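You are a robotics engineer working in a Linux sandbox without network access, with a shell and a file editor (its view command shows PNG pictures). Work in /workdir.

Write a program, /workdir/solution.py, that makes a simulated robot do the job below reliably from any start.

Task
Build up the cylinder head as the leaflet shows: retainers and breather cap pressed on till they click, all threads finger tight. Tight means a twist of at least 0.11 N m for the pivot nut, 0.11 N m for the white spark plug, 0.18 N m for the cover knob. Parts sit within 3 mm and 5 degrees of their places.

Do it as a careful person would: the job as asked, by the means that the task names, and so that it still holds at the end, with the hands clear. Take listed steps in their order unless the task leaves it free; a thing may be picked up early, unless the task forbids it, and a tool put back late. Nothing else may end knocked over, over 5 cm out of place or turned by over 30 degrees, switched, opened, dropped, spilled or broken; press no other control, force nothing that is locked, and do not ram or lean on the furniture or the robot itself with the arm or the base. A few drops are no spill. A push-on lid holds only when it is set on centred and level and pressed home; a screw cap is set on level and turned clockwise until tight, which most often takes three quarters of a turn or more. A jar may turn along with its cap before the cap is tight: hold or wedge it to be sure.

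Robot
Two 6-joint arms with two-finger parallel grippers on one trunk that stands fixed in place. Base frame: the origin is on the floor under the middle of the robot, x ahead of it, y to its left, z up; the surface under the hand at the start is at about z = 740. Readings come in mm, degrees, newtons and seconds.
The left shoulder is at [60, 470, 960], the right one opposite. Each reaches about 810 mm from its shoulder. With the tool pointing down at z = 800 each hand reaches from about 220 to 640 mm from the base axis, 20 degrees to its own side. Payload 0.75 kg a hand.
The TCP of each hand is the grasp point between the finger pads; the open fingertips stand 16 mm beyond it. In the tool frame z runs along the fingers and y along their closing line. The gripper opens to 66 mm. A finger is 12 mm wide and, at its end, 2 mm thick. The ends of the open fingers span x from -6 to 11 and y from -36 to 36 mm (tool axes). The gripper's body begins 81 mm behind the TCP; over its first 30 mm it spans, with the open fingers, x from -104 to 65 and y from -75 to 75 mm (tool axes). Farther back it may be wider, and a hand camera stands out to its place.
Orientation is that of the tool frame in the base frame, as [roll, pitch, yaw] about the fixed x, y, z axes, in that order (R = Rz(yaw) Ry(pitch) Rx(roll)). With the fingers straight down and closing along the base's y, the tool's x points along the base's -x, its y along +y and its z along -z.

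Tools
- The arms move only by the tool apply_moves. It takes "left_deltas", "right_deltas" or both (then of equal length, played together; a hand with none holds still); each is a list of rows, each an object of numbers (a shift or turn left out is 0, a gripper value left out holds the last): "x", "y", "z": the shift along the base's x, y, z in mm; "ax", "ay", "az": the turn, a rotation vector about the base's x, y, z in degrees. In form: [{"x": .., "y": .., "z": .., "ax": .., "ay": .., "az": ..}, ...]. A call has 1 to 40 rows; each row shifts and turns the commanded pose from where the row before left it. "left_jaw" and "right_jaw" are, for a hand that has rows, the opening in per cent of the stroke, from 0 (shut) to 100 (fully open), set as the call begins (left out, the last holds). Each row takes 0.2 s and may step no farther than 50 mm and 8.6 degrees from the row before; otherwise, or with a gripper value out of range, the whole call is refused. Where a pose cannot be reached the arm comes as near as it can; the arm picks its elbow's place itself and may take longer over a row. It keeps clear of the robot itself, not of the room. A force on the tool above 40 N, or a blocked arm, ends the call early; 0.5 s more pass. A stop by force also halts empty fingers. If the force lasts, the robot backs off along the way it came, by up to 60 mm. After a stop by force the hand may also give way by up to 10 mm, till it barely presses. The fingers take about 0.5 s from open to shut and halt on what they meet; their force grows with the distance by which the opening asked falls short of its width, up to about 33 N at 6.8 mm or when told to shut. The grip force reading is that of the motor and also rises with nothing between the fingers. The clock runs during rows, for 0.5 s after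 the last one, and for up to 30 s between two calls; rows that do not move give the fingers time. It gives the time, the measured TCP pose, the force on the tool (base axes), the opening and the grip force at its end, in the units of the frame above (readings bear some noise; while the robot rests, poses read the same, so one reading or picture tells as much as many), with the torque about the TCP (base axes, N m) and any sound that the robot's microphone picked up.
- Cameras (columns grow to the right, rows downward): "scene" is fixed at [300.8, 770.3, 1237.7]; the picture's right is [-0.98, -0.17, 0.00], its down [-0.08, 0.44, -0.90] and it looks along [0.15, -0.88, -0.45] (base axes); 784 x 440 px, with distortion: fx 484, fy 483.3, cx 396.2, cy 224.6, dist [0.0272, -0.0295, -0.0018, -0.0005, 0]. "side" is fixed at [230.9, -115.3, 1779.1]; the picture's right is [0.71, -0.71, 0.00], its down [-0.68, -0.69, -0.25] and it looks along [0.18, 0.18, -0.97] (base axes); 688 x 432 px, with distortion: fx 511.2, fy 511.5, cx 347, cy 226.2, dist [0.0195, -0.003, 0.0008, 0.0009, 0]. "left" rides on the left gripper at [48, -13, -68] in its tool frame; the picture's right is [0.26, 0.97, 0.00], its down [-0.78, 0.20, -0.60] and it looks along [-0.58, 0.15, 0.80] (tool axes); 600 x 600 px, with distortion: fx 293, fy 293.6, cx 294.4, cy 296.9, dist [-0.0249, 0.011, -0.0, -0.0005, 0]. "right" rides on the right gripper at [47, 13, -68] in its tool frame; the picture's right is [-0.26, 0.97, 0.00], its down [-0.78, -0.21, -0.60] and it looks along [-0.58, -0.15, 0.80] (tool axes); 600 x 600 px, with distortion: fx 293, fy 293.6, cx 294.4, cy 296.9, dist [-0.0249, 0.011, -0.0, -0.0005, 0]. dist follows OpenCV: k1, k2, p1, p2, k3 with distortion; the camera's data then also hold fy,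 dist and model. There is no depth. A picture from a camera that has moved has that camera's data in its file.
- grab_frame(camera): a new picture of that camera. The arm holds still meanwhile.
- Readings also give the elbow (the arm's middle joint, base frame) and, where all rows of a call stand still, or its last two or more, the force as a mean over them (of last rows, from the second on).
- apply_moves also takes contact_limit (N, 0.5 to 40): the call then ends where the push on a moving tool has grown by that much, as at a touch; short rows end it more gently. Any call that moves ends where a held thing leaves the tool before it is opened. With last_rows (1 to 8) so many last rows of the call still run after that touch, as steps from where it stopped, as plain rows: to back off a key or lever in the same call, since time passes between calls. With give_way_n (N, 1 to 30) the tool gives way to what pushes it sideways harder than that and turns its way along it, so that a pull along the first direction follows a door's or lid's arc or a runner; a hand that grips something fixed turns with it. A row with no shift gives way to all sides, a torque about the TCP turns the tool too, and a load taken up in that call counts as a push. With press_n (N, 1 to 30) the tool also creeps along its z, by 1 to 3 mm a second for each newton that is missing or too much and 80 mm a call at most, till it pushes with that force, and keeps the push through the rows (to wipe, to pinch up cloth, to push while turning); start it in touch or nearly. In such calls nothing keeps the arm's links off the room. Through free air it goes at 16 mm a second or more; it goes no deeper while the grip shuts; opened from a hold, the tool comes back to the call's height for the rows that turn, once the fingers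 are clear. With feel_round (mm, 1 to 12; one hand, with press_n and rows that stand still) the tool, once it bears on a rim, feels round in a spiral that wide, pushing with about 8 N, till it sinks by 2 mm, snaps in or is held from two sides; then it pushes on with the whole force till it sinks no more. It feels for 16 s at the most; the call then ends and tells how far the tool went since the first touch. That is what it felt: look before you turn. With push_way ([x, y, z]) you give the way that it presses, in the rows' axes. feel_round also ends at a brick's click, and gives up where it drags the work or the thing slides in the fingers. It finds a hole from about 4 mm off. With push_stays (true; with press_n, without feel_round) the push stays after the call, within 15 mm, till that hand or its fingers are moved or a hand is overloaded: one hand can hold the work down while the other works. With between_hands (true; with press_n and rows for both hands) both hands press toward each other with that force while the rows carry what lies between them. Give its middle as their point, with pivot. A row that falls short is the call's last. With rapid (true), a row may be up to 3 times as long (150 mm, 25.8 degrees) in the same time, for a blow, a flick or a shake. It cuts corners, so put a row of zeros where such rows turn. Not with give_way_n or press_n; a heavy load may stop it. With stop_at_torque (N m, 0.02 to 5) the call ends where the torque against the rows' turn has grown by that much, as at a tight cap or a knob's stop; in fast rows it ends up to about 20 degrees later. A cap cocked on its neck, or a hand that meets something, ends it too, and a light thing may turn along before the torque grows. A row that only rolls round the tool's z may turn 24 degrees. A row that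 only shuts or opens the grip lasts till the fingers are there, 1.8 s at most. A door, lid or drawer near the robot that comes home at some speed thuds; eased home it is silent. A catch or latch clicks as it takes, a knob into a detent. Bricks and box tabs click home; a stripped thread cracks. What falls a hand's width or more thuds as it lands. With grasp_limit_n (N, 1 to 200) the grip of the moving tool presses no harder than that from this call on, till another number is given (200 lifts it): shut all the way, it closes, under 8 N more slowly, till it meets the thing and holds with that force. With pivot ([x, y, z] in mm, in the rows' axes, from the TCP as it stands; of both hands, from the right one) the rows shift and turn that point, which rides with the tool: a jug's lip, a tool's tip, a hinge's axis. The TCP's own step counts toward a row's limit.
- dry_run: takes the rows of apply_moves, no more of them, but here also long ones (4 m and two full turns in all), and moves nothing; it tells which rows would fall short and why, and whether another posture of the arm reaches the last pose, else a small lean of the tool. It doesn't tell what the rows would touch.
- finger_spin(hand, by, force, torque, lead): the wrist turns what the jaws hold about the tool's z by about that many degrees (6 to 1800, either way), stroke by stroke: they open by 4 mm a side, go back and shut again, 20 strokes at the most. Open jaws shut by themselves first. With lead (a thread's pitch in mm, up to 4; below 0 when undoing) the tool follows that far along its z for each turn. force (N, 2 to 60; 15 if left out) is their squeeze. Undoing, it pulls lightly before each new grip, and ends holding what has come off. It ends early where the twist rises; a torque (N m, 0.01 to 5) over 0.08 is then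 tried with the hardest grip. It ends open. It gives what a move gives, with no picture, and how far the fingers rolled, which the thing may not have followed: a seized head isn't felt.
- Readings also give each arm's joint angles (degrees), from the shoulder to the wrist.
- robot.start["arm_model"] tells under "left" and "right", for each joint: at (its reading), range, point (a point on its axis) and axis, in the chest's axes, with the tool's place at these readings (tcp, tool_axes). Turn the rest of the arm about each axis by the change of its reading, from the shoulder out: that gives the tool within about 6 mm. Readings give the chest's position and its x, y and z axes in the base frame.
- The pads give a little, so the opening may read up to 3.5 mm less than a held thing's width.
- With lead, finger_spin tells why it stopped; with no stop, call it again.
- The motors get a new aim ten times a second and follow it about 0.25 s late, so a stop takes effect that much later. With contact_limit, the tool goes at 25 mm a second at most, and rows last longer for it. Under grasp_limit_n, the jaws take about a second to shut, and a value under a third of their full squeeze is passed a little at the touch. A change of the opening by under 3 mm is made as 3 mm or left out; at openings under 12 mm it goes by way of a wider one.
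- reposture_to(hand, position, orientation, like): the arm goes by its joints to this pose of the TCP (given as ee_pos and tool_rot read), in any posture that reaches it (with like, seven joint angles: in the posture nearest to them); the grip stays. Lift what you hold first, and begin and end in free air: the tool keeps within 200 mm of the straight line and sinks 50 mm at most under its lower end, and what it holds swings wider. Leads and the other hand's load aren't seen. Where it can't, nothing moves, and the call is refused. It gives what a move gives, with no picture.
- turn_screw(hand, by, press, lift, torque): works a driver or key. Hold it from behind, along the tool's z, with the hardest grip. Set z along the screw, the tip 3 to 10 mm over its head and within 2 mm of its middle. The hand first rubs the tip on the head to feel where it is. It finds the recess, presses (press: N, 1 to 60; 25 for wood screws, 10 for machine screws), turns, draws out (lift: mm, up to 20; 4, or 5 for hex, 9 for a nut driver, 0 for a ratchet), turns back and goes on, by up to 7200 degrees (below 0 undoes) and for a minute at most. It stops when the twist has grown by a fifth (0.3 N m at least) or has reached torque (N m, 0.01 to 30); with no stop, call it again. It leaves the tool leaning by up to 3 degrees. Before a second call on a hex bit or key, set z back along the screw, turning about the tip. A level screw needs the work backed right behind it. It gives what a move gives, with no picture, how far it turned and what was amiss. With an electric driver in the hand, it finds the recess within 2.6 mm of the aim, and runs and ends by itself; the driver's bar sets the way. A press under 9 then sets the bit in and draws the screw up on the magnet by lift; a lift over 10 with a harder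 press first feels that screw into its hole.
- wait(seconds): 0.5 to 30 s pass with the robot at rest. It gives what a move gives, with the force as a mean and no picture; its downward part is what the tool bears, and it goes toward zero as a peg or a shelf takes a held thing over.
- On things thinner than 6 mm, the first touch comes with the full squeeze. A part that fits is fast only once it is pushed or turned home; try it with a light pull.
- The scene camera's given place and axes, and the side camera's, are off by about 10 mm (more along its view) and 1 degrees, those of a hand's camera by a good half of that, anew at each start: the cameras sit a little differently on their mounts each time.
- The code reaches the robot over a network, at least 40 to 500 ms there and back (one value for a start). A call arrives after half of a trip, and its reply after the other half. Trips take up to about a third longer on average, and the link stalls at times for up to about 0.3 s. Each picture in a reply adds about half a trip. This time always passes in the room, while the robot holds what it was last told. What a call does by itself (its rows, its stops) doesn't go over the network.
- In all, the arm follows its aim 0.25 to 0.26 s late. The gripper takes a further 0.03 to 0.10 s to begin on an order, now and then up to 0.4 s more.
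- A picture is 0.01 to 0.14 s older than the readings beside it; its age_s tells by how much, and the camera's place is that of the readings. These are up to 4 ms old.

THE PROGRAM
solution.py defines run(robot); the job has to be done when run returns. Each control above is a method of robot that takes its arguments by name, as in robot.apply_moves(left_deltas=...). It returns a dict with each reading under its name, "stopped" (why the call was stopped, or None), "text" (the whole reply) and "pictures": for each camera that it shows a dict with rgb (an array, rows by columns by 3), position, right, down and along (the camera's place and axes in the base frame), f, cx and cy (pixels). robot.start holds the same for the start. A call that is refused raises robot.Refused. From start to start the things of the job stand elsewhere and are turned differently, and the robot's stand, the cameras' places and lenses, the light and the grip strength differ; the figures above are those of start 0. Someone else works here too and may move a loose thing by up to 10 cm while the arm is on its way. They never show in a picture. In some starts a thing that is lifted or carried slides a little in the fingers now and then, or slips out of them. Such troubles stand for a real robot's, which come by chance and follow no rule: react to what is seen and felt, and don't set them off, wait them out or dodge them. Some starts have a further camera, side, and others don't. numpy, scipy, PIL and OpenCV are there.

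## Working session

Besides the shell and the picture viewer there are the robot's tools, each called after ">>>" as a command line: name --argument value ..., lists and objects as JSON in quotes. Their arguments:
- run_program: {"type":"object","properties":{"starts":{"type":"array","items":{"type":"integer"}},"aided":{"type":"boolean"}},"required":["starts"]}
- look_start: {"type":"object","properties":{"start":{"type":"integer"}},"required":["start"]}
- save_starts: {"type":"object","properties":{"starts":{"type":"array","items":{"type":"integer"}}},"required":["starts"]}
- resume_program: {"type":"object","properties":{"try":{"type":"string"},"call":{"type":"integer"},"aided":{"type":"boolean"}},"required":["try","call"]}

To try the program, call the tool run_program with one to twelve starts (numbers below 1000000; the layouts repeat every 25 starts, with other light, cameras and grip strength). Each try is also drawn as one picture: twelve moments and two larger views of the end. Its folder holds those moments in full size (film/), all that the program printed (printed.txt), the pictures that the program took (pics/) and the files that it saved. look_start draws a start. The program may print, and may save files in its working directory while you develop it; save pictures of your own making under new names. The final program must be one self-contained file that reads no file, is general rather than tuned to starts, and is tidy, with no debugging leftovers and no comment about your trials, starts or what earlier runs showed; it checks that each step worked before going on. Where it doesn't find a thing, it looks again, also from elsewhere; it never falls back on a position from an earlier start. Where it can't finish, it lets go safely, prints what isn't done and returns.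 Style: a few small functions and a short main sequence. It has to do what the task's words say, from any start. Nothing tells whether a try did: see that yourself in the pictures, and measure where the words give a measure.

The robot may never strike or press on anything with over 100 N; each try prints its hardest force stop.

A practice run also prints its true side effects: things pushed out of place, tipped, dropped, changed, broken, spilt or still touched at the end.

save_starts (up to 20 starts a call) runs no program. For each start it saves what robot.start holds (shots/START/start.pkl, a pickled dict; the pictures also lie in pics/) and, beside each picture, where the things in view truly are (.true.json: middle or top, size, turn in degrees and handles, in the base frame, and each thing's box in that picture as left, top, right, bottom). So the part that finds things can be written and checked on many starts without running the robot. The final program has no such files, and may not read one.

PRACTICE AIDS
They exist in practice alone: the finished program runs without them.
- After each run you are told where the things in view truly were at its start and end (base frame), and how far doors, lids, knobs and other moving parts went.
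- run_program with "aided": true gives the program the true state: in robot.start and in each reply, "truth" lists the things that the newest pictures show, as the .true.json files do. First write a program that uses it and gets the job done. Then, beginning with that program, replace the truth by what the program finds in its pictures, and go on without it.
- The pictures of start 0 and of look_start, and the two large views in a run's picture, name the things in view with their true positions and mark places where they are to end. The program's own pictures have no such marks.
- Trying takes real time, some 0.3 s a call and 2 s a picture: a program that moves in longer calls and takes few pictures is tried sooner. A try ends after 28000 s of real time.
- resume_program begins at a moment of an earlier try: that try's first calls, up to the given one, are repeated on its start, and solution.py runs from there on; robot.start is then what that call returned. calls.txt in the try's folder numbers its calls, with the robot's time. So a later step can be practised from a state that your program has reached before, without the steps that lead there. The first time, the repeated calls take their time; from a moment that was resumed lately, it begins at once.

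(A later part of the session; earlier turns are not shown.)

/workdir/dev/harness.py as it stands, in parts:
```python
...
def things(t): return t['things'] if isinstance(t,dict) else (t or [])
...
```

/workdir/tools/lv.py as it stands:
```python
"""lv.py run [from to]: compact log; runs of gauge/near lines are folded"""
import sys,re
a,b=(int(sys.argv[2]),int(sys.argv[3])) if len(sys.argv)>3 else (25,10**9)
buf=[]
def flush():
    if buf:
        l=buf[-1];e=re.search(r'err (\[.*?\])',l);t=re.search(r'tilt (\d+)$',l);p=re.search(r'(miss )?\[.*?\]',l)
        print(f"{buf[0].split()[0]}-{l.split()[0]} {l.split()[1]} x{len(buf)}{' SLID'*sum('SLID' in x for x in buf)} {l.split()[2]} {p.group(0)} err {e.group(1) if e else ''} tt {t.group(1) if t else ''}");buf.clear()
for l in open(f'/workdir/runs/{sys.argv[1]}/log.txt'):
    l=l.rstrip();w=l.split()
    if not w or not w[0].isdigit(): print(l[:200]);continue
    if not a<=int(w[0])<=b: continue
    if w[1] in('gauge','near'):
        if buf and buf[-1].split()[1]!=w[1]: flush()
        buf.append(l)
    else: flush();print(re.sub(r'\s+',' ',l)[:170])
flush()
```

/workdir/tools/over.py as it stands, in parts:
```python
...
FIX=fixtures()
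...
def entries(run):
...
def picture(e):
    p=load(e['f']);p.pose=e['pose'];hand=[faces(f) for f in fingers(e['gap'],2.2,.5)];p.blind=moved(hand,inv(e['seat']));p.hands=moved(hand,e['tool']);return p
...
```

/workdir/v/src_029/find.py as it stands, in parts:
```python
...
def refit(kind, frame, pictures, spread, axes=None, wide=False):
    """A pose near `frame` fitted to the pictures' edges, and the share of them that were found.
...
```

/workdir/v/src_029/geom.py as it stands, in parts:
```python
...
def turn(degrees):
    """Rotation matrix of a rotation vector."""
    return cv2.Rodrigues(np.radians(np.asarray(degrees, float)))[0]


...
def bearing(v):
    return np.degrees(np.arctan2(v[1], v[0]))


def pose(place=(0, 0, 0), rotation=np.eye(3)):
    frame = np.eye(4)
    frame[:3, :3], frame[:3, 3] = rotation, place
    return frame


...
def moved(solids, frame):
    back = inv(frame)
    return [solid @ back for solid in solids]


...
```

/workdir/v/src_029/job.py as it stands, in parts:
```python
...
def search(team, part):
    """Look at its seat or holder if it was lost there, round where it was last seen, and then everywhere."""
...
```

View /workdir/v/a.png

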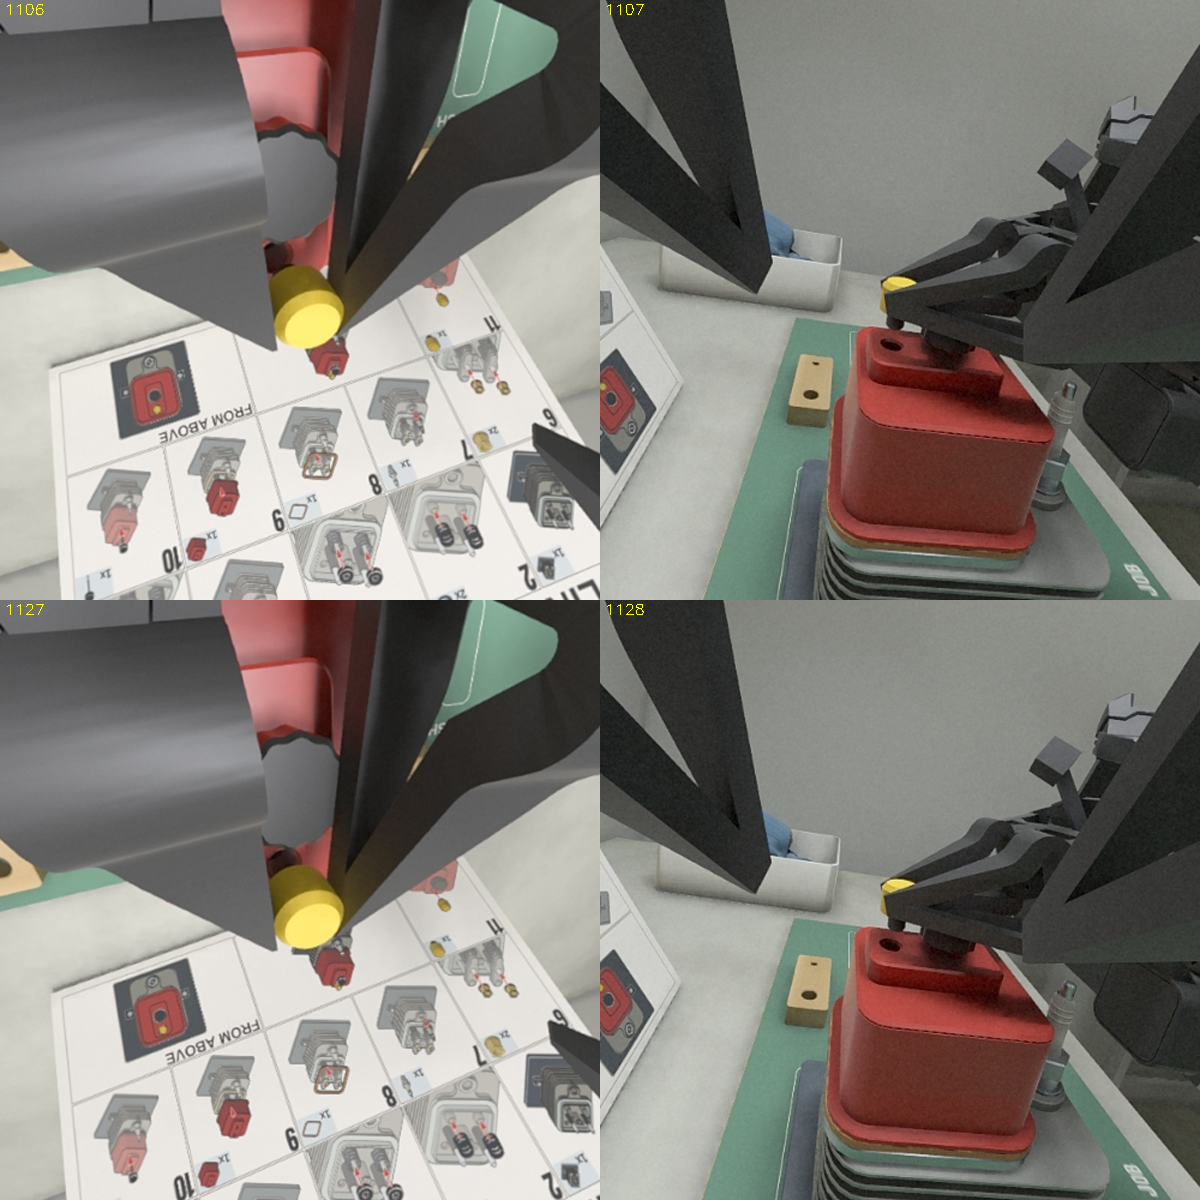

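```bash
cd /workdir; python3 tools/lv.py 029_start159 470 744 | grep -v "twist\|gauge\|lower\|near" | cut -c1-150
```

```text
470 inspect 0.87 True [ 18. -20.2 129.3] tilt 2.0 yaw 1 |true [ 20. -20. 135.] err [-0. -0.3 1. ] yaw 1 tilt 0
470 == nut#8 placed=False t=635 real=1994 cpu=177
470 plan nut left cost 14 lean 27 w 13.5 gap 28.25620930582703 final True tilt 27
473 confirm [ 81.5 261.7 0. ] tilt 0.0 yaw 69 0.68 |true [ 81. 261. 7.] err [ 0.5 0.7 -0.7] yaw 38 tilt 0
480 == nut#8 placed=False t=654 real=2030 cpu=181
481 watch right [ 72.8 -152.7 81.3]
497 bites [ 17.9 21.2 155.8] roll 44.3 F [-1.3, 1.7, -13.5] T [0.27, 0.0, -0.09] gap 13.3 [-0. -0. 0.5]
502 inspect 0.89 True [ 18.2 20. 146. ] tilt 1.6 yaw -76 |true [ 18. 20. 153.] err [ 0.1 0.2 -0.7] yaw 75 tilt 0
502 == nut#8 placed=True t=685 real=2119 cpu=189
502 stroke right 120 lean 18 [ 41.7 51.6 37.1 16.1 82.5 -59.3] [ 52.3 54.2 32.1 -16.6 86.5 72.2]
515 rocker yaw 0.2 0.83 |true [ 20. 20. 135.] err [-0.7 -0.8 0.4] yaw 0 tilt 0
518 rocker yaw 0.1 0.80 |true [ 20. 20. 135.] err [-0.5 -0.8 0.4] yaw 0 tilt 0
521 rocker yaw 0.2 0.83 |true [ 20. 20. 135.] err [-0.5 -0.9 0.4] yaw 0 tilt 0
524 rocker yaw -0.0 0.81 |true [ 20. 20. 135.] err [-0.3 -0.9 0.4] yaw 0 tilt 0
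527 rocker yaw 0.0 0.86 |true [ 20. 20. 135.] err [-0.2 -0.9 0.5] yaw 0 tilt 0
530 rocker yaw 0.2 0.85 |true [ 20. 19. 135.] err [-0.2 0.1 0.5] yaw 0 tilt 0
533 rocker yaw 0.3 0.83 |true [ 20. 19. 135.] err [-0.4 0.1 0.5] yaw 0 tilt 0
536 rocker yaw 0.4 0.85 |true [ 19. 19. 135.] err [0.6 0.2 0.6] yaw -1 tilt 0
539 rocker yaw 0.4 0.85 |true [ 19. 19. 135.] err [0.7 0.1 0.6] yaw -1 tilt 0
542 rocker yaw 0.3 0.83 |true [ 20. 19. 135.] err [-0.4 0.2 0.7] yaw -1 tilt 0
545 rocker yaw 0.4 0.84 |true [ 20. 20. 135.] err [-0.4 -0.8 0.7] yaw -1 tilt 0
548 rocker yaw 0.5 0.82 |true [ 20. 20. 135.] err [-0.2 -0.9 0.7] yaw -1 tilt 0
551 rocker yaw 0.4 0.87 |true [ 20. 20. 135.] err [-0.2 -0.9 0.8] yaw -1 tilt 0
554 rocker yaw 0.5 0.87 |true [ 20. 20. 135.] err [-0.1 -0.9 0.8] yaw -1 tilt 0
557 rocker yaw 0.5 0.84 |true [ 20. 20. 135.] err [-0.1 -0.8 0.9] yaw -1 tilt 0
560 rocker yaw 0.4 0.86 |true [ 20. 19. 135.] err [-0. 0.2 0.9] yaw -1 tilt 0
563 rocker yaw -0.5 0.74 |true [ 19. 19. 135.] err [0.8 0.7 1.3] yaw -5 tilt 0
567 rocker yaw -1.1 0.70 |true [ 19. 19. 135.] err [0.7 0.6 1.3] yaw -5 tilt 0
571 snug [ 17.1 19.7 147. ] roll -11.8 F [8.4, 8.0, 4.1] T [-0.15, 0.19, 0.3] gap 15.5 |true [ 18. 20. 145.] err [0. 0. 0.3] yaw 90 tilt 0
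574 tight [ 18.1 19.8 138.2] tilt 0.1 yaw -95 0.96 True |true [ 18. 20. 145.] err [ 0.1 -0.2 -0.5] yaw 54 tilt 0
574 == nut#9 placed=False t=889 real=2537 cpu=196
593 survey
593 nut [-134.3 341.3 -0. ] tilt 0.0 yaw 114 0.44
593 plug [ 51.1 -256.3 9.9] tilt 88.6 yaw 177 0.34
593 gasket [ -75.1 -165.7 8. ] tilt 0.0 yaw 0 0.51
593 cover [ -34.5 -304.2 0. ] tilt 0.0 yaw -103 0.49
593 knob [ 150.9 -123. -7.3] tilt 80.1 yaw 83 0.33
593 cap [115.9 -91.4 8.4] tilt 89.6 yaw 61 0.57
593 == nut#9 placed=False t=925 real=2623 cpu=229
593 plan nut left cost 19 lean 36 w 13.5 gap 28.6 final True tilt 36
595 confirm [-134.2 341. 0. ] tilt 0.0 yaw 68 0.68 |true [-135. 339. 7.] err [ 0.8 2. -0.7] yaw -144 tilt 0
602 == nut#9 placed=False t=964 real=2666 cpu=233
603 watch right [ 72.8 -152.7 81.3]
625 bites [ 17. -21.6 154.5] roll 52.7 F [7.8, -3.4, -7.0] T [0.36, 0.05, 0.07] gap 14.8 [ 0.5 -0.2 0. ]
630 inspect 0.91 True [ 18.1 -19. 146.4] tilt 0.9 yaw -63 |true [ 18. -20. 153.] err [ 0.1 0.9 -0.3] yaw -91 tilt 0
630 == nut#9 placed=True t=1003 real=2765 cpu=242
630 stroke right 120 lean 6 [ 42.4 51.9 35.1 5.9 91. -69.9] [45.5 49. 40.6 -4.4 86.2 53.1]
647 rocker yaw 0.6 0.79 |true [ 20. -20. 135.] err [ 0.3 -0.5 0.9] yaw 1 tilt 0
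648 !! SETBACK nut the fingers have slid off F [-9.1, -11.8, 1.6] T [0.03, 0.03, 0.1] gap 0.0
651 == nut#9 placed=True t=1036 real=2821 cpu=245
651 stroke right 120 lean 6 [ 42.7 50.1 38.2 5.3 88.2 -55. ] [45.9 50.8 36.9 -5.3 89.4 68.2]
671 rocker yaw 0.6 0.77 |true [ 20. -20. 135.] err [ 0.8 -0.6 0.8] yaw 1 tilt 0
672 !! SETBACK nut the fingers have slid off F [-8.7, -9.2, 3.9] T [0.1, 0.01, 0.14] gap 0.0
675 == nut#9 placed=True t=1066 real=2874 cpu=247
675 stroke right 120 lean 6 [ 43. 48.3 41.5 4.2 85.4 -39.7] [46.1 52.5 33.5 -5.8 92.4 83.2]
688 rocker yaw 0.9 0.81 |true [ 20. -20. 135.] err [ 0.4 -0.9 0.7] yaw 1 tilt 0
691 rocker yaw 0.7 0.84 |true [ 20. -20. 135.] err [ 0.4 -1. 0.7] yaw 1 tilt 0
694 rocker yaw 0.8 0.85 |true [ 20. -20. 135.] err [ 0.4 -1. 0.7] yaw 1 tilt 0
697 rocker yaw 1.0 0.85 |true [ 20. -20. 135.] err [ 0.6 -1. 0.8] yaw 1 tilt 0
700 rocker yaw 0.8 0.84 |true [ 20. -20. 135.] err [ 0.7 -1.1 0.8] yaw 1 tilt 0
703 rocker yaw 1.1 0.81 |true [ 20. -20. 135.] err [ 0.5 -1. 0.8] yaw 1 tilt 0
706 rocker yaw 0.9 0.80 |true [ 20. -20. 135.] err [ 0.6 -1.2 0.8] yaw 1 tilt 0
709 rocker yaw 0.8 0.78 |true [ 20. -20. 135.] err [ 0.7 -1.1 0.9] yaw 1 tilt 0
712 rocker yaw 1.3 0.84 |true [ 20. -20. 135.] err [ 0.6 -1.1 0.9] yaw 1 tilt 0
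715 rocker yaw 1.0 0.80 |true [ 20. -20. 135.] err [ 0.7 -1.2 0.9] yaw 1 tilt 0
718 rocker yaw 1.3 0.86 |true [ 20. -20. 135.] err [ 0.6 -1.1 1. ] yaw 1 tilt 0
721 rocker yaw 1.1 0.84 |true [ 20. -20. 135.] err [ 0.7 -1.2 0.9] yaw 1 tilt 0
724 rocker yaw 1.3 0.79 |true [ 20. -20. 135.] err [ 0.7 -1.1 1. ] yaw 1 tilt 0
727 rocker yaw 1.2 0.76 |true [ 20. -20. 135.] err [ 0.7 -1.2 1. ] yaw 1 tilt 0
730 rocker yaw 1.3 0.78 |true [ 20. -20. 135.] err [ 0.7 -1.2 1. ] yaw 1 tilt 0
733 rocker yaw 0.4 0.77 |true [ 20. -20. 135.] err [ 0.9 -1.3 1. ] yaw 0 tilt 0
737 rocker yaw 0.3 0.81 |true [ 20. -20. 135.] err [ 0.8 -1.2 1. ] yaw 0 tilt 0
741 snug [ 18. -19.7 146.6] roll 5.8 F [6.5, 3.5, -0.1] T [0.04, -0.04, 0.36] gap 13.7 |true [ 18. -20. 145.] err [0. 0. 0.2] yaw -97 tilt 0
744 tight [ 18.1 -20.5 137.7] tilt 0.1 yaw -70 0.89 True |true [ 18. -20. 145.] err [ 0.1 -0.5 -1. ] yaw -100 tilt 0
744 == plug#10 placed=False t=1218 real=3203 cpu=251
744 plan plug right cost 43 lean 81 w 13.2 gap 28.836878202324627 final False tilt 17
```

```bash
cd /workdir; cat > tools/rk.py <<'E'
import sys,re,glob
for f in sorted(sum((glob.glob(f'/workdir/runs/{r}_start*/log.txt') for r in sys.argv[1:]),[])):
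    seq=[];lean=''
    for l in open(f):
        w=l.split()
        if len(w)<2: continue
        if w[1]=='stroke': lean=' '.join(w[2:6]);
        if w[1]=='twist':
            seq.append('|'+('' if w[-1]=='None' else 's'+w[-1]))
        if w[1]=='rocker':
            m=re.search(r'yaw (-?\d+) tilt',l);seq.append(f"{m.group(1) if m else '?'}({w[3]})")
        if w[1]=='straight': seq.append('STR')
        if w[1]=='tight':
            if any('(' in s for s in seq): print(f.split('/')[3][4:],w[0],lean,''.join(seq[-11:]))
            seq=[]
E
python3 tools/rk.py 028 029; cat tools/ry.py; python3 tools/ry.py 029
```

```text
start125 808 left 120 lean 24 |3(1.5)|7(5.0)STR|8(6.3)STR|s73(1.0)|s0
start125 1095 left 60 lean 24 9(6.6)STR|5(2.4)|5(2.3)|5(2.2)|s15(2.0)|s1
start133 783 right 120 lean 24 |3(0.5)|5(3.4)STR|10(6.6)STR|s43(0.2)|s0
start133 953 right 120 lean 6 3(-0.0)|3(-0.2)|10(0.7)|10(5.0)STR|s31(-1.0)|s0
start141 871 right 120 lean 24 8(6.9)STR|8(7.1)STR|7(4.8)STR|s610(9.9)|s2
start141 1038 right 120 lean 12 STR|2(1.1)|8(7.3)STR|0(-1.4)|s5-1(-1.6)|s2
start144 502 right 240 lean 0 |-1(-0.8)|-1(-0.7)|-1(-0.8)|-1(-0.7)|s14-1(-1.0)|s2
start144 580 right 240 lean 0 |1(1.5)|1(1.5)|1(1.2)|0(1.1)|s10(1.0)|s1
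start145 430 right 240 lean 0 |0(-0.2)|0(-0.2)|0(-0.2)|0(-0.4)|s10(-0.4)|s0
start145 532 right 240 lean 0 |1(0.5)|1(0.5)|1(0.3)|1(0.3)|s131(0.1)|s1
start147 461 right 240 lean 0 |-1(0.8)|-1(0.9)|-1(0.8)|-1(0.8)|s16-1(0.6)|s0
start147 569 right 240 lean 0 1(4.1)|1(3.9)STR|-1(2.6)|s15-1(1.7)|s7-1(1.0)|s3
start148 515 left 120 lean 6 5(4.1)STR|0(-0.1)|2(1.5)|3(2.3)|s62(1.9)|s2
start148 722 left 120 lean 24 |6(6.2)STR|6(3.1)|6(4.2)STR|s80(-0.5)|s4
start149 562 right 180 lean 0 |-1(-0.4)|-1(-0.3)|-1(-0.4)|-1(-0.6)|s3-1(-0.6)|s3
start149 676 right 240 lean 0 |-1(0.1)|-1(0.5)|-1(0.3)|-1(0.2)|s4-1(-0.2)|s0
start152 470 right 240 lean 0 |-1(0.8)|-1(0.7)|-1(0.8)|-1(0.8)|s14-1(0.7)|s2
start152 549 right 240 lean 0 |-1(0.3)|-1(0.0)|-1(0.4)|-1(-0.1)|s15-1(-0.2)|s4
start154 596 right 240 lean 0 |-6(1.4)|-6(1.5)|-6(1.5)|-6(1.4)|s6-6(1.0)|s2
start154 686 right 240 lean 0 |-7(0.3)|-7(0.2)|-7(0.3)|-7(-0.0)|s3-7(-0.6)|s3
start155 432 right 240 lean 0 |0(0.6)|0(0.4)|0(0.4)|0(0.7)|s160(0.4)|s0
start155 530 right 240 lean 0 |0(0.4)|0(0.6)|0(0.6)|0(0.6)|s140(0.5)|s2
start159 574 right 120 lean 18 |-1(0.5)|-1(0.5)|-1(0.4)|-5(-0.5)|s7-5(-1.1)|s4
start159 744 right 120 lean 6 |1(1.3)|1(1.2)|1(1.3)|0(0.4)|s20(0.3)|s3
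start160 543 right 120 lean 24 |-1(0.4)|-1(1.0)|-1(1.2)|-1(1.6)|s7-1(1.4)|s0
start160 649 right 120 lean 6 |-1(0.4)|-1(0.5)|-1(0.3)|-1(0.2)|s8-1(-0.2)|s0
start161 850 right 240 lean 0 |0(0.1)|0(0.2)|0(-0.5)|0(-0.5)|s30(-0.7)|s3
start161 924 right 240 lean 0 |1(1.7)|1(2.4)|1(3.0)|1(2.5)|s151(2.7)|s4
start163 504 left 120 lean 6 |1(0.5)|1(0.7)|1(0.7)|1(0.9)|s80(0.3)|s0
start163 656 left 120 lean 18 |2(1.4)|2(1.1)|2(1.5)|2(1.5)|s71(1.1)|s0
start165 726 left 240 lean 0 |4(-0.3)|4(-0.3)|4(-0.4)|4(-0.6)|s164(-0.6)|s0
start165 819 left 240 lean 0 |4(0.1)|4(-0.2)|4(-0.7)|4(-0.2)|s154(-0.4)|s3
start165 854 left 240 lean 0 |s04(-0.2)|s0
start168 727 left 120 lean 24 |0(-1.4)|0(-1.0)|0(-2.1)|0(-2.2)|s50(-2.5)|s1
start168 964 right 120 lean 36 0(1.6)|0(1.9)||0(1.4)||s80(1.1)||s4
start171 764 right 240 lean 0 |1(0.7)|1(0.9)|1(1.5)|1(0.8)|s21(0.6)|s0
start171 840 right 240 lean 0 |0(1.0)|0(0.9)|0(0.8)|0(0.9)|s150(0.8)|s0
"""ry.py run: true rocker yaws over time"""
import sys,pickle,glob; import numpy as np
for d in sorted(glob.glob(f'/workdir/runs/{sys.argv[1]}_*')):
    L=pickle.load(open(d+'/log.pkl','rb'));n=0;last={};out=[]
    for e in L:
        if e['name']=='note': continue
        n+=1
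        if e['name']!='grab_frame': continue
        t=e['reply'].get('truth');t=t['things'] if isinstance(t,dict) else t or []
        H=[x for x in t if 'cyl' in x['name'] and 'head' in x['name']]
        if not H: continue
        h=np.array(H[0]['centre'])
        for x in t:
            if x['name']=='rocker arm' and abs(x['centre'][0]-h[0]-18)<8 and 880<x['centre'][2]<889:
                k='+' if x['centre'][1]>h[1] else '-';v=round((x['yaw']-H[0]['yaw']+180)%360-180)
                if last.get(k)!=v: out.append(f"{n}:{k}[{v} t{x['tilt']}]");last[k]=v
    print(d[-12:],' '.join(out))
029_start152 356:+[1 t2] 386:-[0 t2] 389:-[1 t2] 549:-[0 t0] 601:+[0 t0] 601:-[-1 t0] 607:-[0 t0] 698:-[1 t0] 716:-[2 t0] 719:-[1 t0] 722:-[2 t0]
029_start154 467:+[0 t1] 471:+[2 t0] 502:-[1 t1] 679:+[1 t0] 699:-[0 t0] 808:+[2 t0] 815:-[1 t0] 1094:+[1 t0]
029_start155 308:+[0 t1] 352:-[0 t2] 656:-[1 t0] 665:-[2 t0]
029_start159 418:+[0 t3] 464:-[1 t1] 536:+[-1 t0] 563:+[-5 t0] 574:+[-6 t0] 733:-[0 t0] 896:-[1 t0] 920:-[2 t0]
029_start160 357:+[0 t2] 424:-[0 t2] 492:+[-1 t0] 535:-[-1 t0] 543:+[-2 t0] 649:-[-2 t0] 724:-[-1 t0] 796:-[0 t0]
029_start161 458:+[0 t1] 514:-[1 t1] 924:-[0 t0] 955:-[1 t0] 969:-[0 t0] 1027:-[1 t0] 1027:+[-1 t0]
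029_start163 319:+[1 t2] 364:-[1 t4] 411:-[2 t0] 496:+[0 t0] 649:-[1 t0]
029_start165 572:+[-1 t4] 619:-[0 t7] 647:-[-1 t0] 854:-[-2 t0] 976:+[-2 t0] 1007:+[-1 t0] 1137:+[-2 t0] 1244:+[-1 t0] 1244:-[-1 t0]
029_start168 554:+[0 t2] 612:-[0 t1] 1028:+[-1 t0] 1032:-[-1 t0] 1352:+[0 t0] 1352:-[0 t0]
029_start171 618:+[1 t4] 678:-[0 t1] 956:-[1 t0] 1080:-[0 t0]
```

```bash
cd /workdir; cat tools/ld.py; grep -n "^def refit" -A22 src/find.py; grep -n "^def track" -A32 src/find.py
```

```text
"""load(run,call) -> team, offline"""
import sys; sys.path[:0]=['/workdir/tools','/workdir/dev']
from over import *
def state_at(run,call):
    first,H,team=U(open(f'/workdir/runs/{run}/state_{call}.pkl','rb')).load();W.H=H
    if team.scene.parts[12].fixture: team.scene.take_in(team.scene.parts[12])
    team.scene.place_deck(*[a.cal.base()[:3,3] for a in team.arms]);team.tally=Counter()
    return team
236:def refit(kind, frame, pictures, spread, axes=None, wide=False):
237-    """A pose near `frame` fitted to the pictures' edges, and the share of them that were found.
238-
239-    How large the part seems tells little of how far off it is, so its scale is left free.
240-    """
241-    middle = pose(kind.middle)
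242-    axes = pose(apply(frame, kind.middle)) if axes is None else axes
243-    views, x = [(filled(picture) if kind.coiled else picture, kind.shape) for picture in pictures], np.zeros(7)
244-
245-    def at(x):
246-        return axes @ nudge(x[:6] * spread) @ inv(axes) @ frame
247-
248-    def place(x):
249-        scaled = at(x) @ middle @ pose(rotation=np.eye(3) * (1 + x[6] * min(0.05, 1.5 / kind.size))) @ inv(middle)
250-        return [inv(picture.pose) @ scaled for picture in pictures]
251-
252-    if wide:
253-        x = search(views, place, x, np.geomspace(25, 3, 9))
254-    x, _, share = fit(views, place, x, (8, 5, 3, 2))
255-    return kind.nearest(at(x), frame), share
256-
257-
258-def track(kind, frame, pictures, spread, leeway, usual=0.75, axes=None):
258:def track(kind, frame, pictures, spread, leeway, usual=0.75, axes=None):
259-    """Like refit; but where less than the usual share is found, the part may have shifted by the leeway. Tells whether it has."""
260-    near = refit(kind, frame, pictures, spread, axes)
261-    far = refit(kind, frame, pictures, leeway, axes, wide=True) if near[1] < usual - 0.1 else near
262-    return (*far, True) if far[1] > max(near[1] + 0.1 / len(pictures), 0.5) else (*near, False)
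263-
264-
265-def polish(kind, frame, pictures):
266-    """Like refit, for a resting part; one that stands on flat ground is set dead level."""
267-    axis = frame[:3, 2]
268-    up = Z if kind is ROCKER else Z * np.sign(axis[2])
269-    level = angle(axis, up) < 14 and (kind is GASKET or not np.ptp(floor_height(apply(frame, kind.hull))))
270-    if level:
271-        frame = about(apply(frame, kind.middle), unit(np.cross(axis, up)) * angle(axis, up)) @ frame
272-    for _ in range(2):
273-        frame = resting(kind, apply(frame, kind.middle)[None, :2], frame[None, :3, :3])[0][0]
274-        frame, share = refit(kind, frame, pictures, (2, 2, 0.1, 0.05, 0.05, 8) if level else (2, 2, 0.3, 3, 3, 5))
275-    if kind.turns > 6 and not level:
276-        frame = frame @ pose(rotation=turn(bearing(frame[2, :2]) * Z))
277-    return frame, share
278-
279-
280-def decide(kind, frame, pictures):
281-    """The best of a pose and its twins, each polished; one that lies as such parts do has a head start."""
282-    def worth(frame):
283-        usual = min(abs(frame[2, 2] - rest[2, 2]) for rest in kind.rests) < 0.5
284-        support = np.concatenate([picture.support(kind.shape, inv(picture.pose) @ frame) for picture in pictures] + [[0]])
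285-        return support.mean() + evidence(pictures, kind, frame[None], 0.6)[0] + 0.11 * usual
286-
287-    centre = kind.shape.skin[:, :3].mean(0)
288-    fits = [polish(kind, frame @ about(centre, 180 * axis), pictures) for axis in (0 * X, *kind.twins)]
289-    return max(fits, key=lambda found: worth(found[0]))
290-
```

```bash
cd /workdir; cat tools/over.py; grep -n "def screen" -A14 src/find.py; grep -n "^def fit" -A42 src/sight.py
```

```text
"""over.py run crop scale cols calls...: pictures with the model drawn (crop round the pads; suffix n = no overlay) -> v/a.png"""
import sys; sys.path[:0]=['/workdir/tools','/workdir/dev']
from replay import load,glob,json,pickle
from harness import *
FIX=fixtures()
def draw(p,shape,frame,im,sc,col=(0,0,255)):
    _,uv,_,_=p.outline(shape,frame)
    for u,v in uv: cv2.circle(im,(int((u+.5)*sc),int((v+.5)*sc)),0,col,-1)
def entries(run):
    run=run if '/' in run else '/workdir/runs/'+run
    L=pickle.load(open(f'{run}/log.pkl','rb'));fs=[f for f in sorted(glob.glob(run+'/pics/*.png'),key=lambda f:int(f.split('/')[-1].split('_')[0])) if '/000_' not in f]
    first=L[0].get('first',0) if L[0]['name']=='note' else 0
    out={};n=first;k=0;G=sum(e['name']=='grab_frame' for e in L);fs=fs[len(fs)-G:]
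    for e in L:
        if e['name']!='note': n+=1
        if e['name']=='grab_frame': cur=out[n]=dict(f=fs[k],truth=e['reply'].get('truth'));k+=1
        elif e['name']=='note' and e.get('call') in out: out[e['call']].update(e)
    return out
def picture(e):
    p=load(e['f']);p.pose=e['pose'];hand=[faces(f) for f in fingers(e['gap'],2.2,.5)];p.blind=moved(hand,inv(e['seat']));p.hands=moved(hand,e['tool']);return p
if __name__=='__main__':
    run,crop,sc,cols=sys.argv[1:5];crop,sc,cols=int(crop),float(sc),int(cols);EE={};ims=[]
    for a in sys.argv[5:]:
        if ':' in a: run,a=a.split(':')
        E=EE[run]=EE.get(run) or entries(run);e=E[int(a.rstrip('n'))];p=picture(e)
        im=cv2.resize((255*(p.rgb[:,:,::-1]/255.)**.65).astype(np.uint8),None,fx=sc,fy=sc,interpolation=cv2.INTER_CUBIC)
        if a[-1]!='n':
            draw(p,FIX,inv(e['pose']),im,sc,(0,255,0))
            for name,f in e['parts']: draw(p,KINDS[name].shape,inv(e['pose'])@f,im,sc,(255,255,0))
            if e['held']: draw(p,KINDS[e['held']].shape,inv(e['seat'])@e['hold'],im,sc)
        c=p.pixels(apply(inv(e['seat']),(apply(e['hold'],KINDS[e['held']].middle)+PAD)/2 if e['held'] else PAD+20*Z));u,v=np.clip(c-crop/2,0,600-crop)
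        im=im[int(v*sc):int(v*sc)+int(crop*sc),int(u*sc):int(u*sc)+int(crop*sc)][::-1,::-1].copy();cv2.putText(im,a,(4,14),0,.5,(0,255,255));ims.append(im)
    ims+=[ims[0]*0]*(-len(ims)%cols);cv2.imwrite('/workdir/v/a.png',np.vstack([np.hstack(ims[k:k+cols]) for k in range(0,len(ims),cols)]))
350:    def screens(self, *but):
351-        return [*self.fixtures.solids, *map(faces, RIDGES), self.leaflet, *self.part_solids(*but)]
352-
353-    def obstacles(self, *but):
354-        return self.screens(*but) + self.furniture
355-
356:    def screen(self, picture, part):
357-        """Note in a picture all that may hide this part."""
358-        picture.blind = moved(picture.hands + self.screens(part), inv(picture.pose))
359-
360-    def take_in(self, cover):
361-        """Once the cover is on, the cameras go by it, and what goes into it follows it."""
362-        self.fixtures, cover.fixture = fixtures(cover.bodies(), [apply(cover.pose, rim) for rim in cover.kind.rims]), True
363-        for part in self.parts[self.parts.index(cover) + 1:]:
364-            part.goal = pose((cover.pose @ inv(cover.goal) @ part.goal)[:3, 3])
365-
366-    def place_leaflet(self, pictures):
367-        for picture in pictures:
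368-            picture.blind = moved(picture.hands + self.fixtures.solids, inv(picture.pose))
369-            study(picture, self.fixtures.solids + self.furniture)
370-        found = find_leaflet(pictures)
129:def fit(views, place, x, windows):
130-    """Fit x, which is standard normal beforehand, so that each (picture, shape) agrees at place(x).
131-
132-    Returns x, its information matrix and the share of the edges that were found.
133-    """
134-    information, share = np.eye(len(x)), 0
135-    for window in windows:
136-        sigma, rows = max(0.7, 0.3 * window), []
137-        for picture, uv, along, printed, rate in linearise(views, place, x):
138-            across = np.einsum("pi,pij->pj", along @ [[0, -1], [1, 0]], rate)
139-            rows.append((across, *picture.crossings(uv, along, printed, window)))
140-        if not rows:
141-            break
142-        rate, offset, strength = (np.vstack(column) for column in zip(*rows))
143-        step = np.zeros(len(x))
144-        for _ in range(8):
145-            error = offset - (rate @ step)[:, None]
146-            weight = strength * np.exp(-0.5 * (error / sigma) ** 2)
147-            weight /= weight.sum(1, keepdims=True) + 0.1
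148-            gain = rate.T / (2 * sigma) ** 2
149-            information = gain * weight.sum(1) @ rate + np.eye(len(x))
150-            step += np.linalg.solve(information, gain @ (weight * error).sum(1) - x - step)
151-        x, share = x + step, (weight.sum(1) > 0.4).mean()
152-    return x, information, share
```

```bash
cd /workdir; cat > tools/rk2.py <<'E'
import sys,re; sys.path[:0]=['/workdir/tools']
from ld import *
def pic(e,y):
    p=picture(e);others=[s for n,f in e['parts'] if not(n=='rocker arm' and abs(f[1,3]-y)<5 and f[2,3]>100) for s in moved(KINDS[n].shape.solids,f)]
    p.blind=moved(p.hands+FIX.solids+others,inv(p.pose));return p
def multi(goal,ps,spread):
    fits=[refit(ROCKER,goal@pose(rotation=turn(a*Z)),ps,spread) for a in (-5,0,5)]
    return fits
for f in sorted(sum((glob.glob(f'/workdir/runs/{r}*/log.txt') for r in sys.argv[1:]),[])):
    run=f.split('/')[3];E=entries(run);last=None;calls=[]
    for l in open(f):
        w=l.split()
        if len(w)>1 and w[1]=='rocker': calls.append(int(w[0]));y=20 if float(re.search(r'true \[ *[-\d.]+ +([-\d.]+)',l).group(1))>0 else -20
        if len(w)>1 and w[1]=='tight' and calls:
            out=[]
            for c in (calls[-1],int(w[0])):
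                e=E[c];t=things(e['truth']);H=[x for x in t if 'cyl' in x['name'] and 'head' in x['name']]
                R=[x for x in t if x['name']=='rocker arm' and x['centre'][2]>870]
                tr=None
                if H and R:
                    r=min(R,key=lambda x:abs(x['centre'][1]-H[0]['centre'][1]-y));tr=(r['yaw']-H[0]['yaw']+180)%360-180
                fits=multi(pose((18,y,128.5)),[pic(e,y)],(.5,.5,.5,1,1,4))
                out.append(f"true {tr} "+' '.join(f"{bearing(fr[:,0]):5.1f}/{s:.2f}" for fr,s in fits))
            print(run[-3:],w[0],y,' || '.join(out));calls=[]
E
python3 tools/rk2.py 029 028_start141 028_start147
```

```text
141 871 20 true 8.0  -2.2/0.44   8.6/0.95   8.9/0.96 || true 6.0   2.5/0.52   7.2/0.81   7.2/0.81
141 1038 -20 true -3.0  -1.7/0.74  -1.5/0.75  -1.3/0.75 || true -3.0  -1.5/0.74  -1.5/0.74  -1.4/0.75
147 461 20 true 2.0   0.7/0.77   0.7/0.87   0.8/0.87 || true 2.0   0.8/0.95   0.8/0.95   0.9/0.95
147 569 -20 true 2.0   1.0/0.89   1.0/0.89   1.0/0.88 || true 1.0   0.6/0.88   0.6/0.89   0.7/0.89
152 470 20 true 1.0   0.1/0.88   0.1/0.88   0.1/0.88 || true 1.0   0.2/0.87   0.3/0.87   4.3/0.66
152 549 -20 true 1.0   0.1/0.91   0.2/0.91   0.2/0.92 || true 0.0  -0.5/0.93  -0.5/0.93  -0.4/0.93
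154 596 20 true 2.0   0.6/0.87   0.7/0.87   0.7/0.87 || true 2.0   0.9/0.83   0.9/0.84   0.9/0.84
154 686 -20 true 1.0   0.0/0.84   0.1/0.84   2.6/0.59 || true 1.0  -0.4/0.90  -0.3/0.91  -0.3/0.90
155 432 20 true 0.0  -0.0/0.86   0.0/0.86   3.5/0.66 || true 0.0   0.2/0.83   0.3/0.83   0.3/0.84
155 530 -20 true 0.0   0.4/0.92   0.4/0.92   0.5/0.92 || true 0.0   0.3/0.89   0.4/0.87   0.4/0.87
159 574 20 true -5.0  -5.2/0.89  -5.1/0.91  -0.2/0.64 || true -6.0  -6.1/0.74  -5.2/0.76  -1.6/0.64
159 744 -20 true 0.0  -0.4/0.77  -0.3/0.77  -0.2/0.78 || true 0.0  -0.6/0.90  -0.6/0.90  -0.6/0.90
160 543 20 true -1.0  -0.8/0.88  -0.6/0.88  -0.3/0.88 || true -2.0  -2.4/0.84  -2.3/0.84  -2.2/0.85
160 649 -20 true -1.0  -0.7/0.82  -0.5/0.81  -0.3/0.80 || true -2.0  -1.2/0.76  -1.1/0.76  -1.1/0.76
161 850 20 true 0.0  -0.7/0.78  -0.6/0.79   2.2/0.64 || true 0.0  -0.5/0.83  -0.5/0.83  -0.2/0.80
161 924 -20 true 1.0   0.9/0.86   1.0/0.89   1.1/0.89 || true 0.0   0.2/0.86   0.3/0.87   0.3/0.87
163 504 20 true 0.0   0.0/0.86   0.0/0.85   0.0/0.85 || true 0.0  -0.0/0.93  -0.0/0.93  -0.0/0.93
163 656 -20 true 1.0   0.8/0.74   0.9/0.73   1.0/0.74 || true 1.0   1.4/0.89   1.4/0.88   1.4/0.88
165 726 20 true -1.0  -3.3/0.80  -1.1/0.78   0.3/0.85 || true -1.0   0.6/0.96   0.8/0.94   1.0/0.94
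165 819 -20 true -1.0  -1.0/0.74  -0.4/0.78   0.2/0.69 || true -1.0  -0.2/0.91  -0.2/0.92  -0.2/0.92
165 854 -20 true -1.0  -2.3/0.78  -0.2/0.82   3.4/0.49 || true -2.0  -3.0/0.77  -0.1/0.86   7.1/0.72
168 727 20 true 0.0  -1.5/0.66  -0.5/0.73  -0.8/0.68 || true 0.0  -0.2/0.79  -0.2/0.80  -0.2/0.80
168 964 -20 true 0.0   0.3/0.78   0.5/0.78   0.7/0.79 || true 0.0  -0.3/0.76  -0.2/0.76  -0.1/0.76
171 764 20 true 1.0   0.4/0.75   0.5/0.78   0.5/0.78 || true 1.0   1.2/0.79   1.2/0.79   1.3/0.79
171 840 -20 true 0.0  -0.1/0.85   0.0/0.87   3.7/0.52 || true 0.0  -0.5/0.83  -0.5/0.82  -0.4/0.81
```

```bash
cd /workdir; for d in runs/029_start*; do grep "SETBACK" $d/log.txt | grep -v "does not click" | sed "s/ F \[.*//; s/!! SETBACK//; s/^/${d: -3} /" | cut -c1-110; done
```

```text
152 747  gasket the gasket does not go in
152 753  gasket the gasket can't be put there as it is held
152 758  gasket the gasket can't be put there as it is held
152 763  gasket the gasket can't be put there as it is held
154 160  retainer the spring retainer is not under the hand
154 168  retainer the spring retainer is not under the hand
154 175  retainer the spring retainer is not under the hand
154 237  rod stopped in row 1 (right hand): the held thing left the tool; the commanded pose is now the measur
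154 252  rod the push rod is not under the hand
154 270  rod the fingers did not close on the push rod
154 283  rod the push rod does not lie as was thought
154 300  rod the fingers did not close on the push rod
154 318  rod the fingers did not close on the push rod
154 339  rod stopped in row 2 (right hand): the force on the tool passed its limit at 55 N (the readings are f
154 695  plug the fingers did not close on the spark plug
154 880  gasket the gasket does not sit right
154 994  knob the cover knob does not lie as was thought
154 1278  cap stopped in row 2 (right hand): the force on the tool passed its limit at 40 N (the readings are 
154 1323  cap stopped in row 2 (right hand): the force on the tool passed its limit at 40 N (the readings are 
155 544  plug stopped in row 5 (right hand): the held thing left the tool; the commanded pose is now the measu
155 882  knob the cover knob does not go in
155 978  cap the breather cap can't be put there as it is held
155 982  cap the breather cap can't be put there as it is held
155 985  cap the breather cap can't be put there as it is held
155 988  cap the breather cap can't be put there as it is held
159 648  nut the fingers have slid off
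159 672  nut the fingers have slid off
159 842  gasket stopped in row 4 (right hand): the held thing left the tool; the commanded pose is now the mea
159 936  gasket the gasket does not sit right
160 33  spring the valve spring does not show in the fingers
160 920  knob the fingers do not get round the cover knob
160 937  knob the fingers did not close on the cover knob
160 943  knob the cover knob does not lie as was thought
161 126  retainer stopped in row 4 (right hand): the held thing left the tool; the commanded pose is now the m
161 139  retainer the spring retainer does not lie as was thought
161 476  arm stopped in row 6 (right hand): the held thing left the tool; the commanded pose is now the measur
161 714  nut the pivot nut does not go in
161 800  nut the fingers have slid off
161 1164  cap the fingers do not get round the breather cap
161 1186  cap the fingers do not get round the breather cap
163 506  nut the pivot nut does not lie as was thought
163 534  nut the pivot nut does not lie as was thought
163 676  plug the fingers do not get round the spark plug
163 690  plug stopped in row 3 (right hand): the held thing left the tool; the commanded pose is now the measu
163 1051  cap the breather cap does not lie as was thought
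163 1087  cap the breather cap can't be put there as it is held
163 1260  cap the breather cap does not go in
163 1266  cap the breather cap can't be put there as it is held
163 1270  cap the breather cap can't be put there as it is held
163 1295  cap the breather cap can't be put there as it is held
163 1299  cap the breather cap can't be put there as it is held
163 1474  cap the breather cap does not go in
163 1603  cap the breather cap does not go in
163 1770  cap the breather cap does not go in
165 234  retainer the spring retainer does not go in
165 649  nut there is no free way
165 819  nut the pivot nut is not tight yet
165 830  nut stopped in row 11 (left hand): the held thing left the tool; the commanded pose is now the measur
165 987  gasket the gasket does not sit right
168 263  retainer the spring retainer does not go in
168 281  retainer a pose is out of reach
168 773  nut the fingers have slid off
168 790  nut the fingers have slid off
168 812  nut the fingers have slid off
168 829  nut the fingers have slid off
168 846  nut the fingers have slid off
168 864  nut the fingers have slid off
168 886  nut the fingers have slid off
168 906  nut the fingers have slid off
168 923  nut the fingers have slid off
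168 943  nut the fingers have slid off
168 1096  gasket the gasket does not sit right
168 1161  knob the cover knob does not lie as was thought
168 1189  knob the cover knob does not show in the fingers
168 1205  knob the cover knob does not lie as was thought
168 1552  cap stopped in row 2 (left hand): the force on the tool passed its limit at 40 N (the readings are f
168 1565  cap stopped in row 2 (left hand): the force on the tool passed its limit at 40 N (the readings are f
171 111  retainer the fingers did not close on the spring retainer
171 117  retainer the spring retainer does not lie as was thought
171 285  retainer stopped in row 2 (right hand): the force on the tool passed its limit at 41 N (the readings 
171 537  arm the rocker arm does not lie as was thought
171 639  arm stopped in row 5 (right hand): the held thing left the tool; the commanded pose is now the measur
171 915  gasket stopped in row 15 (right hand): the held thing left the tool; the commanded pose is now the me
```

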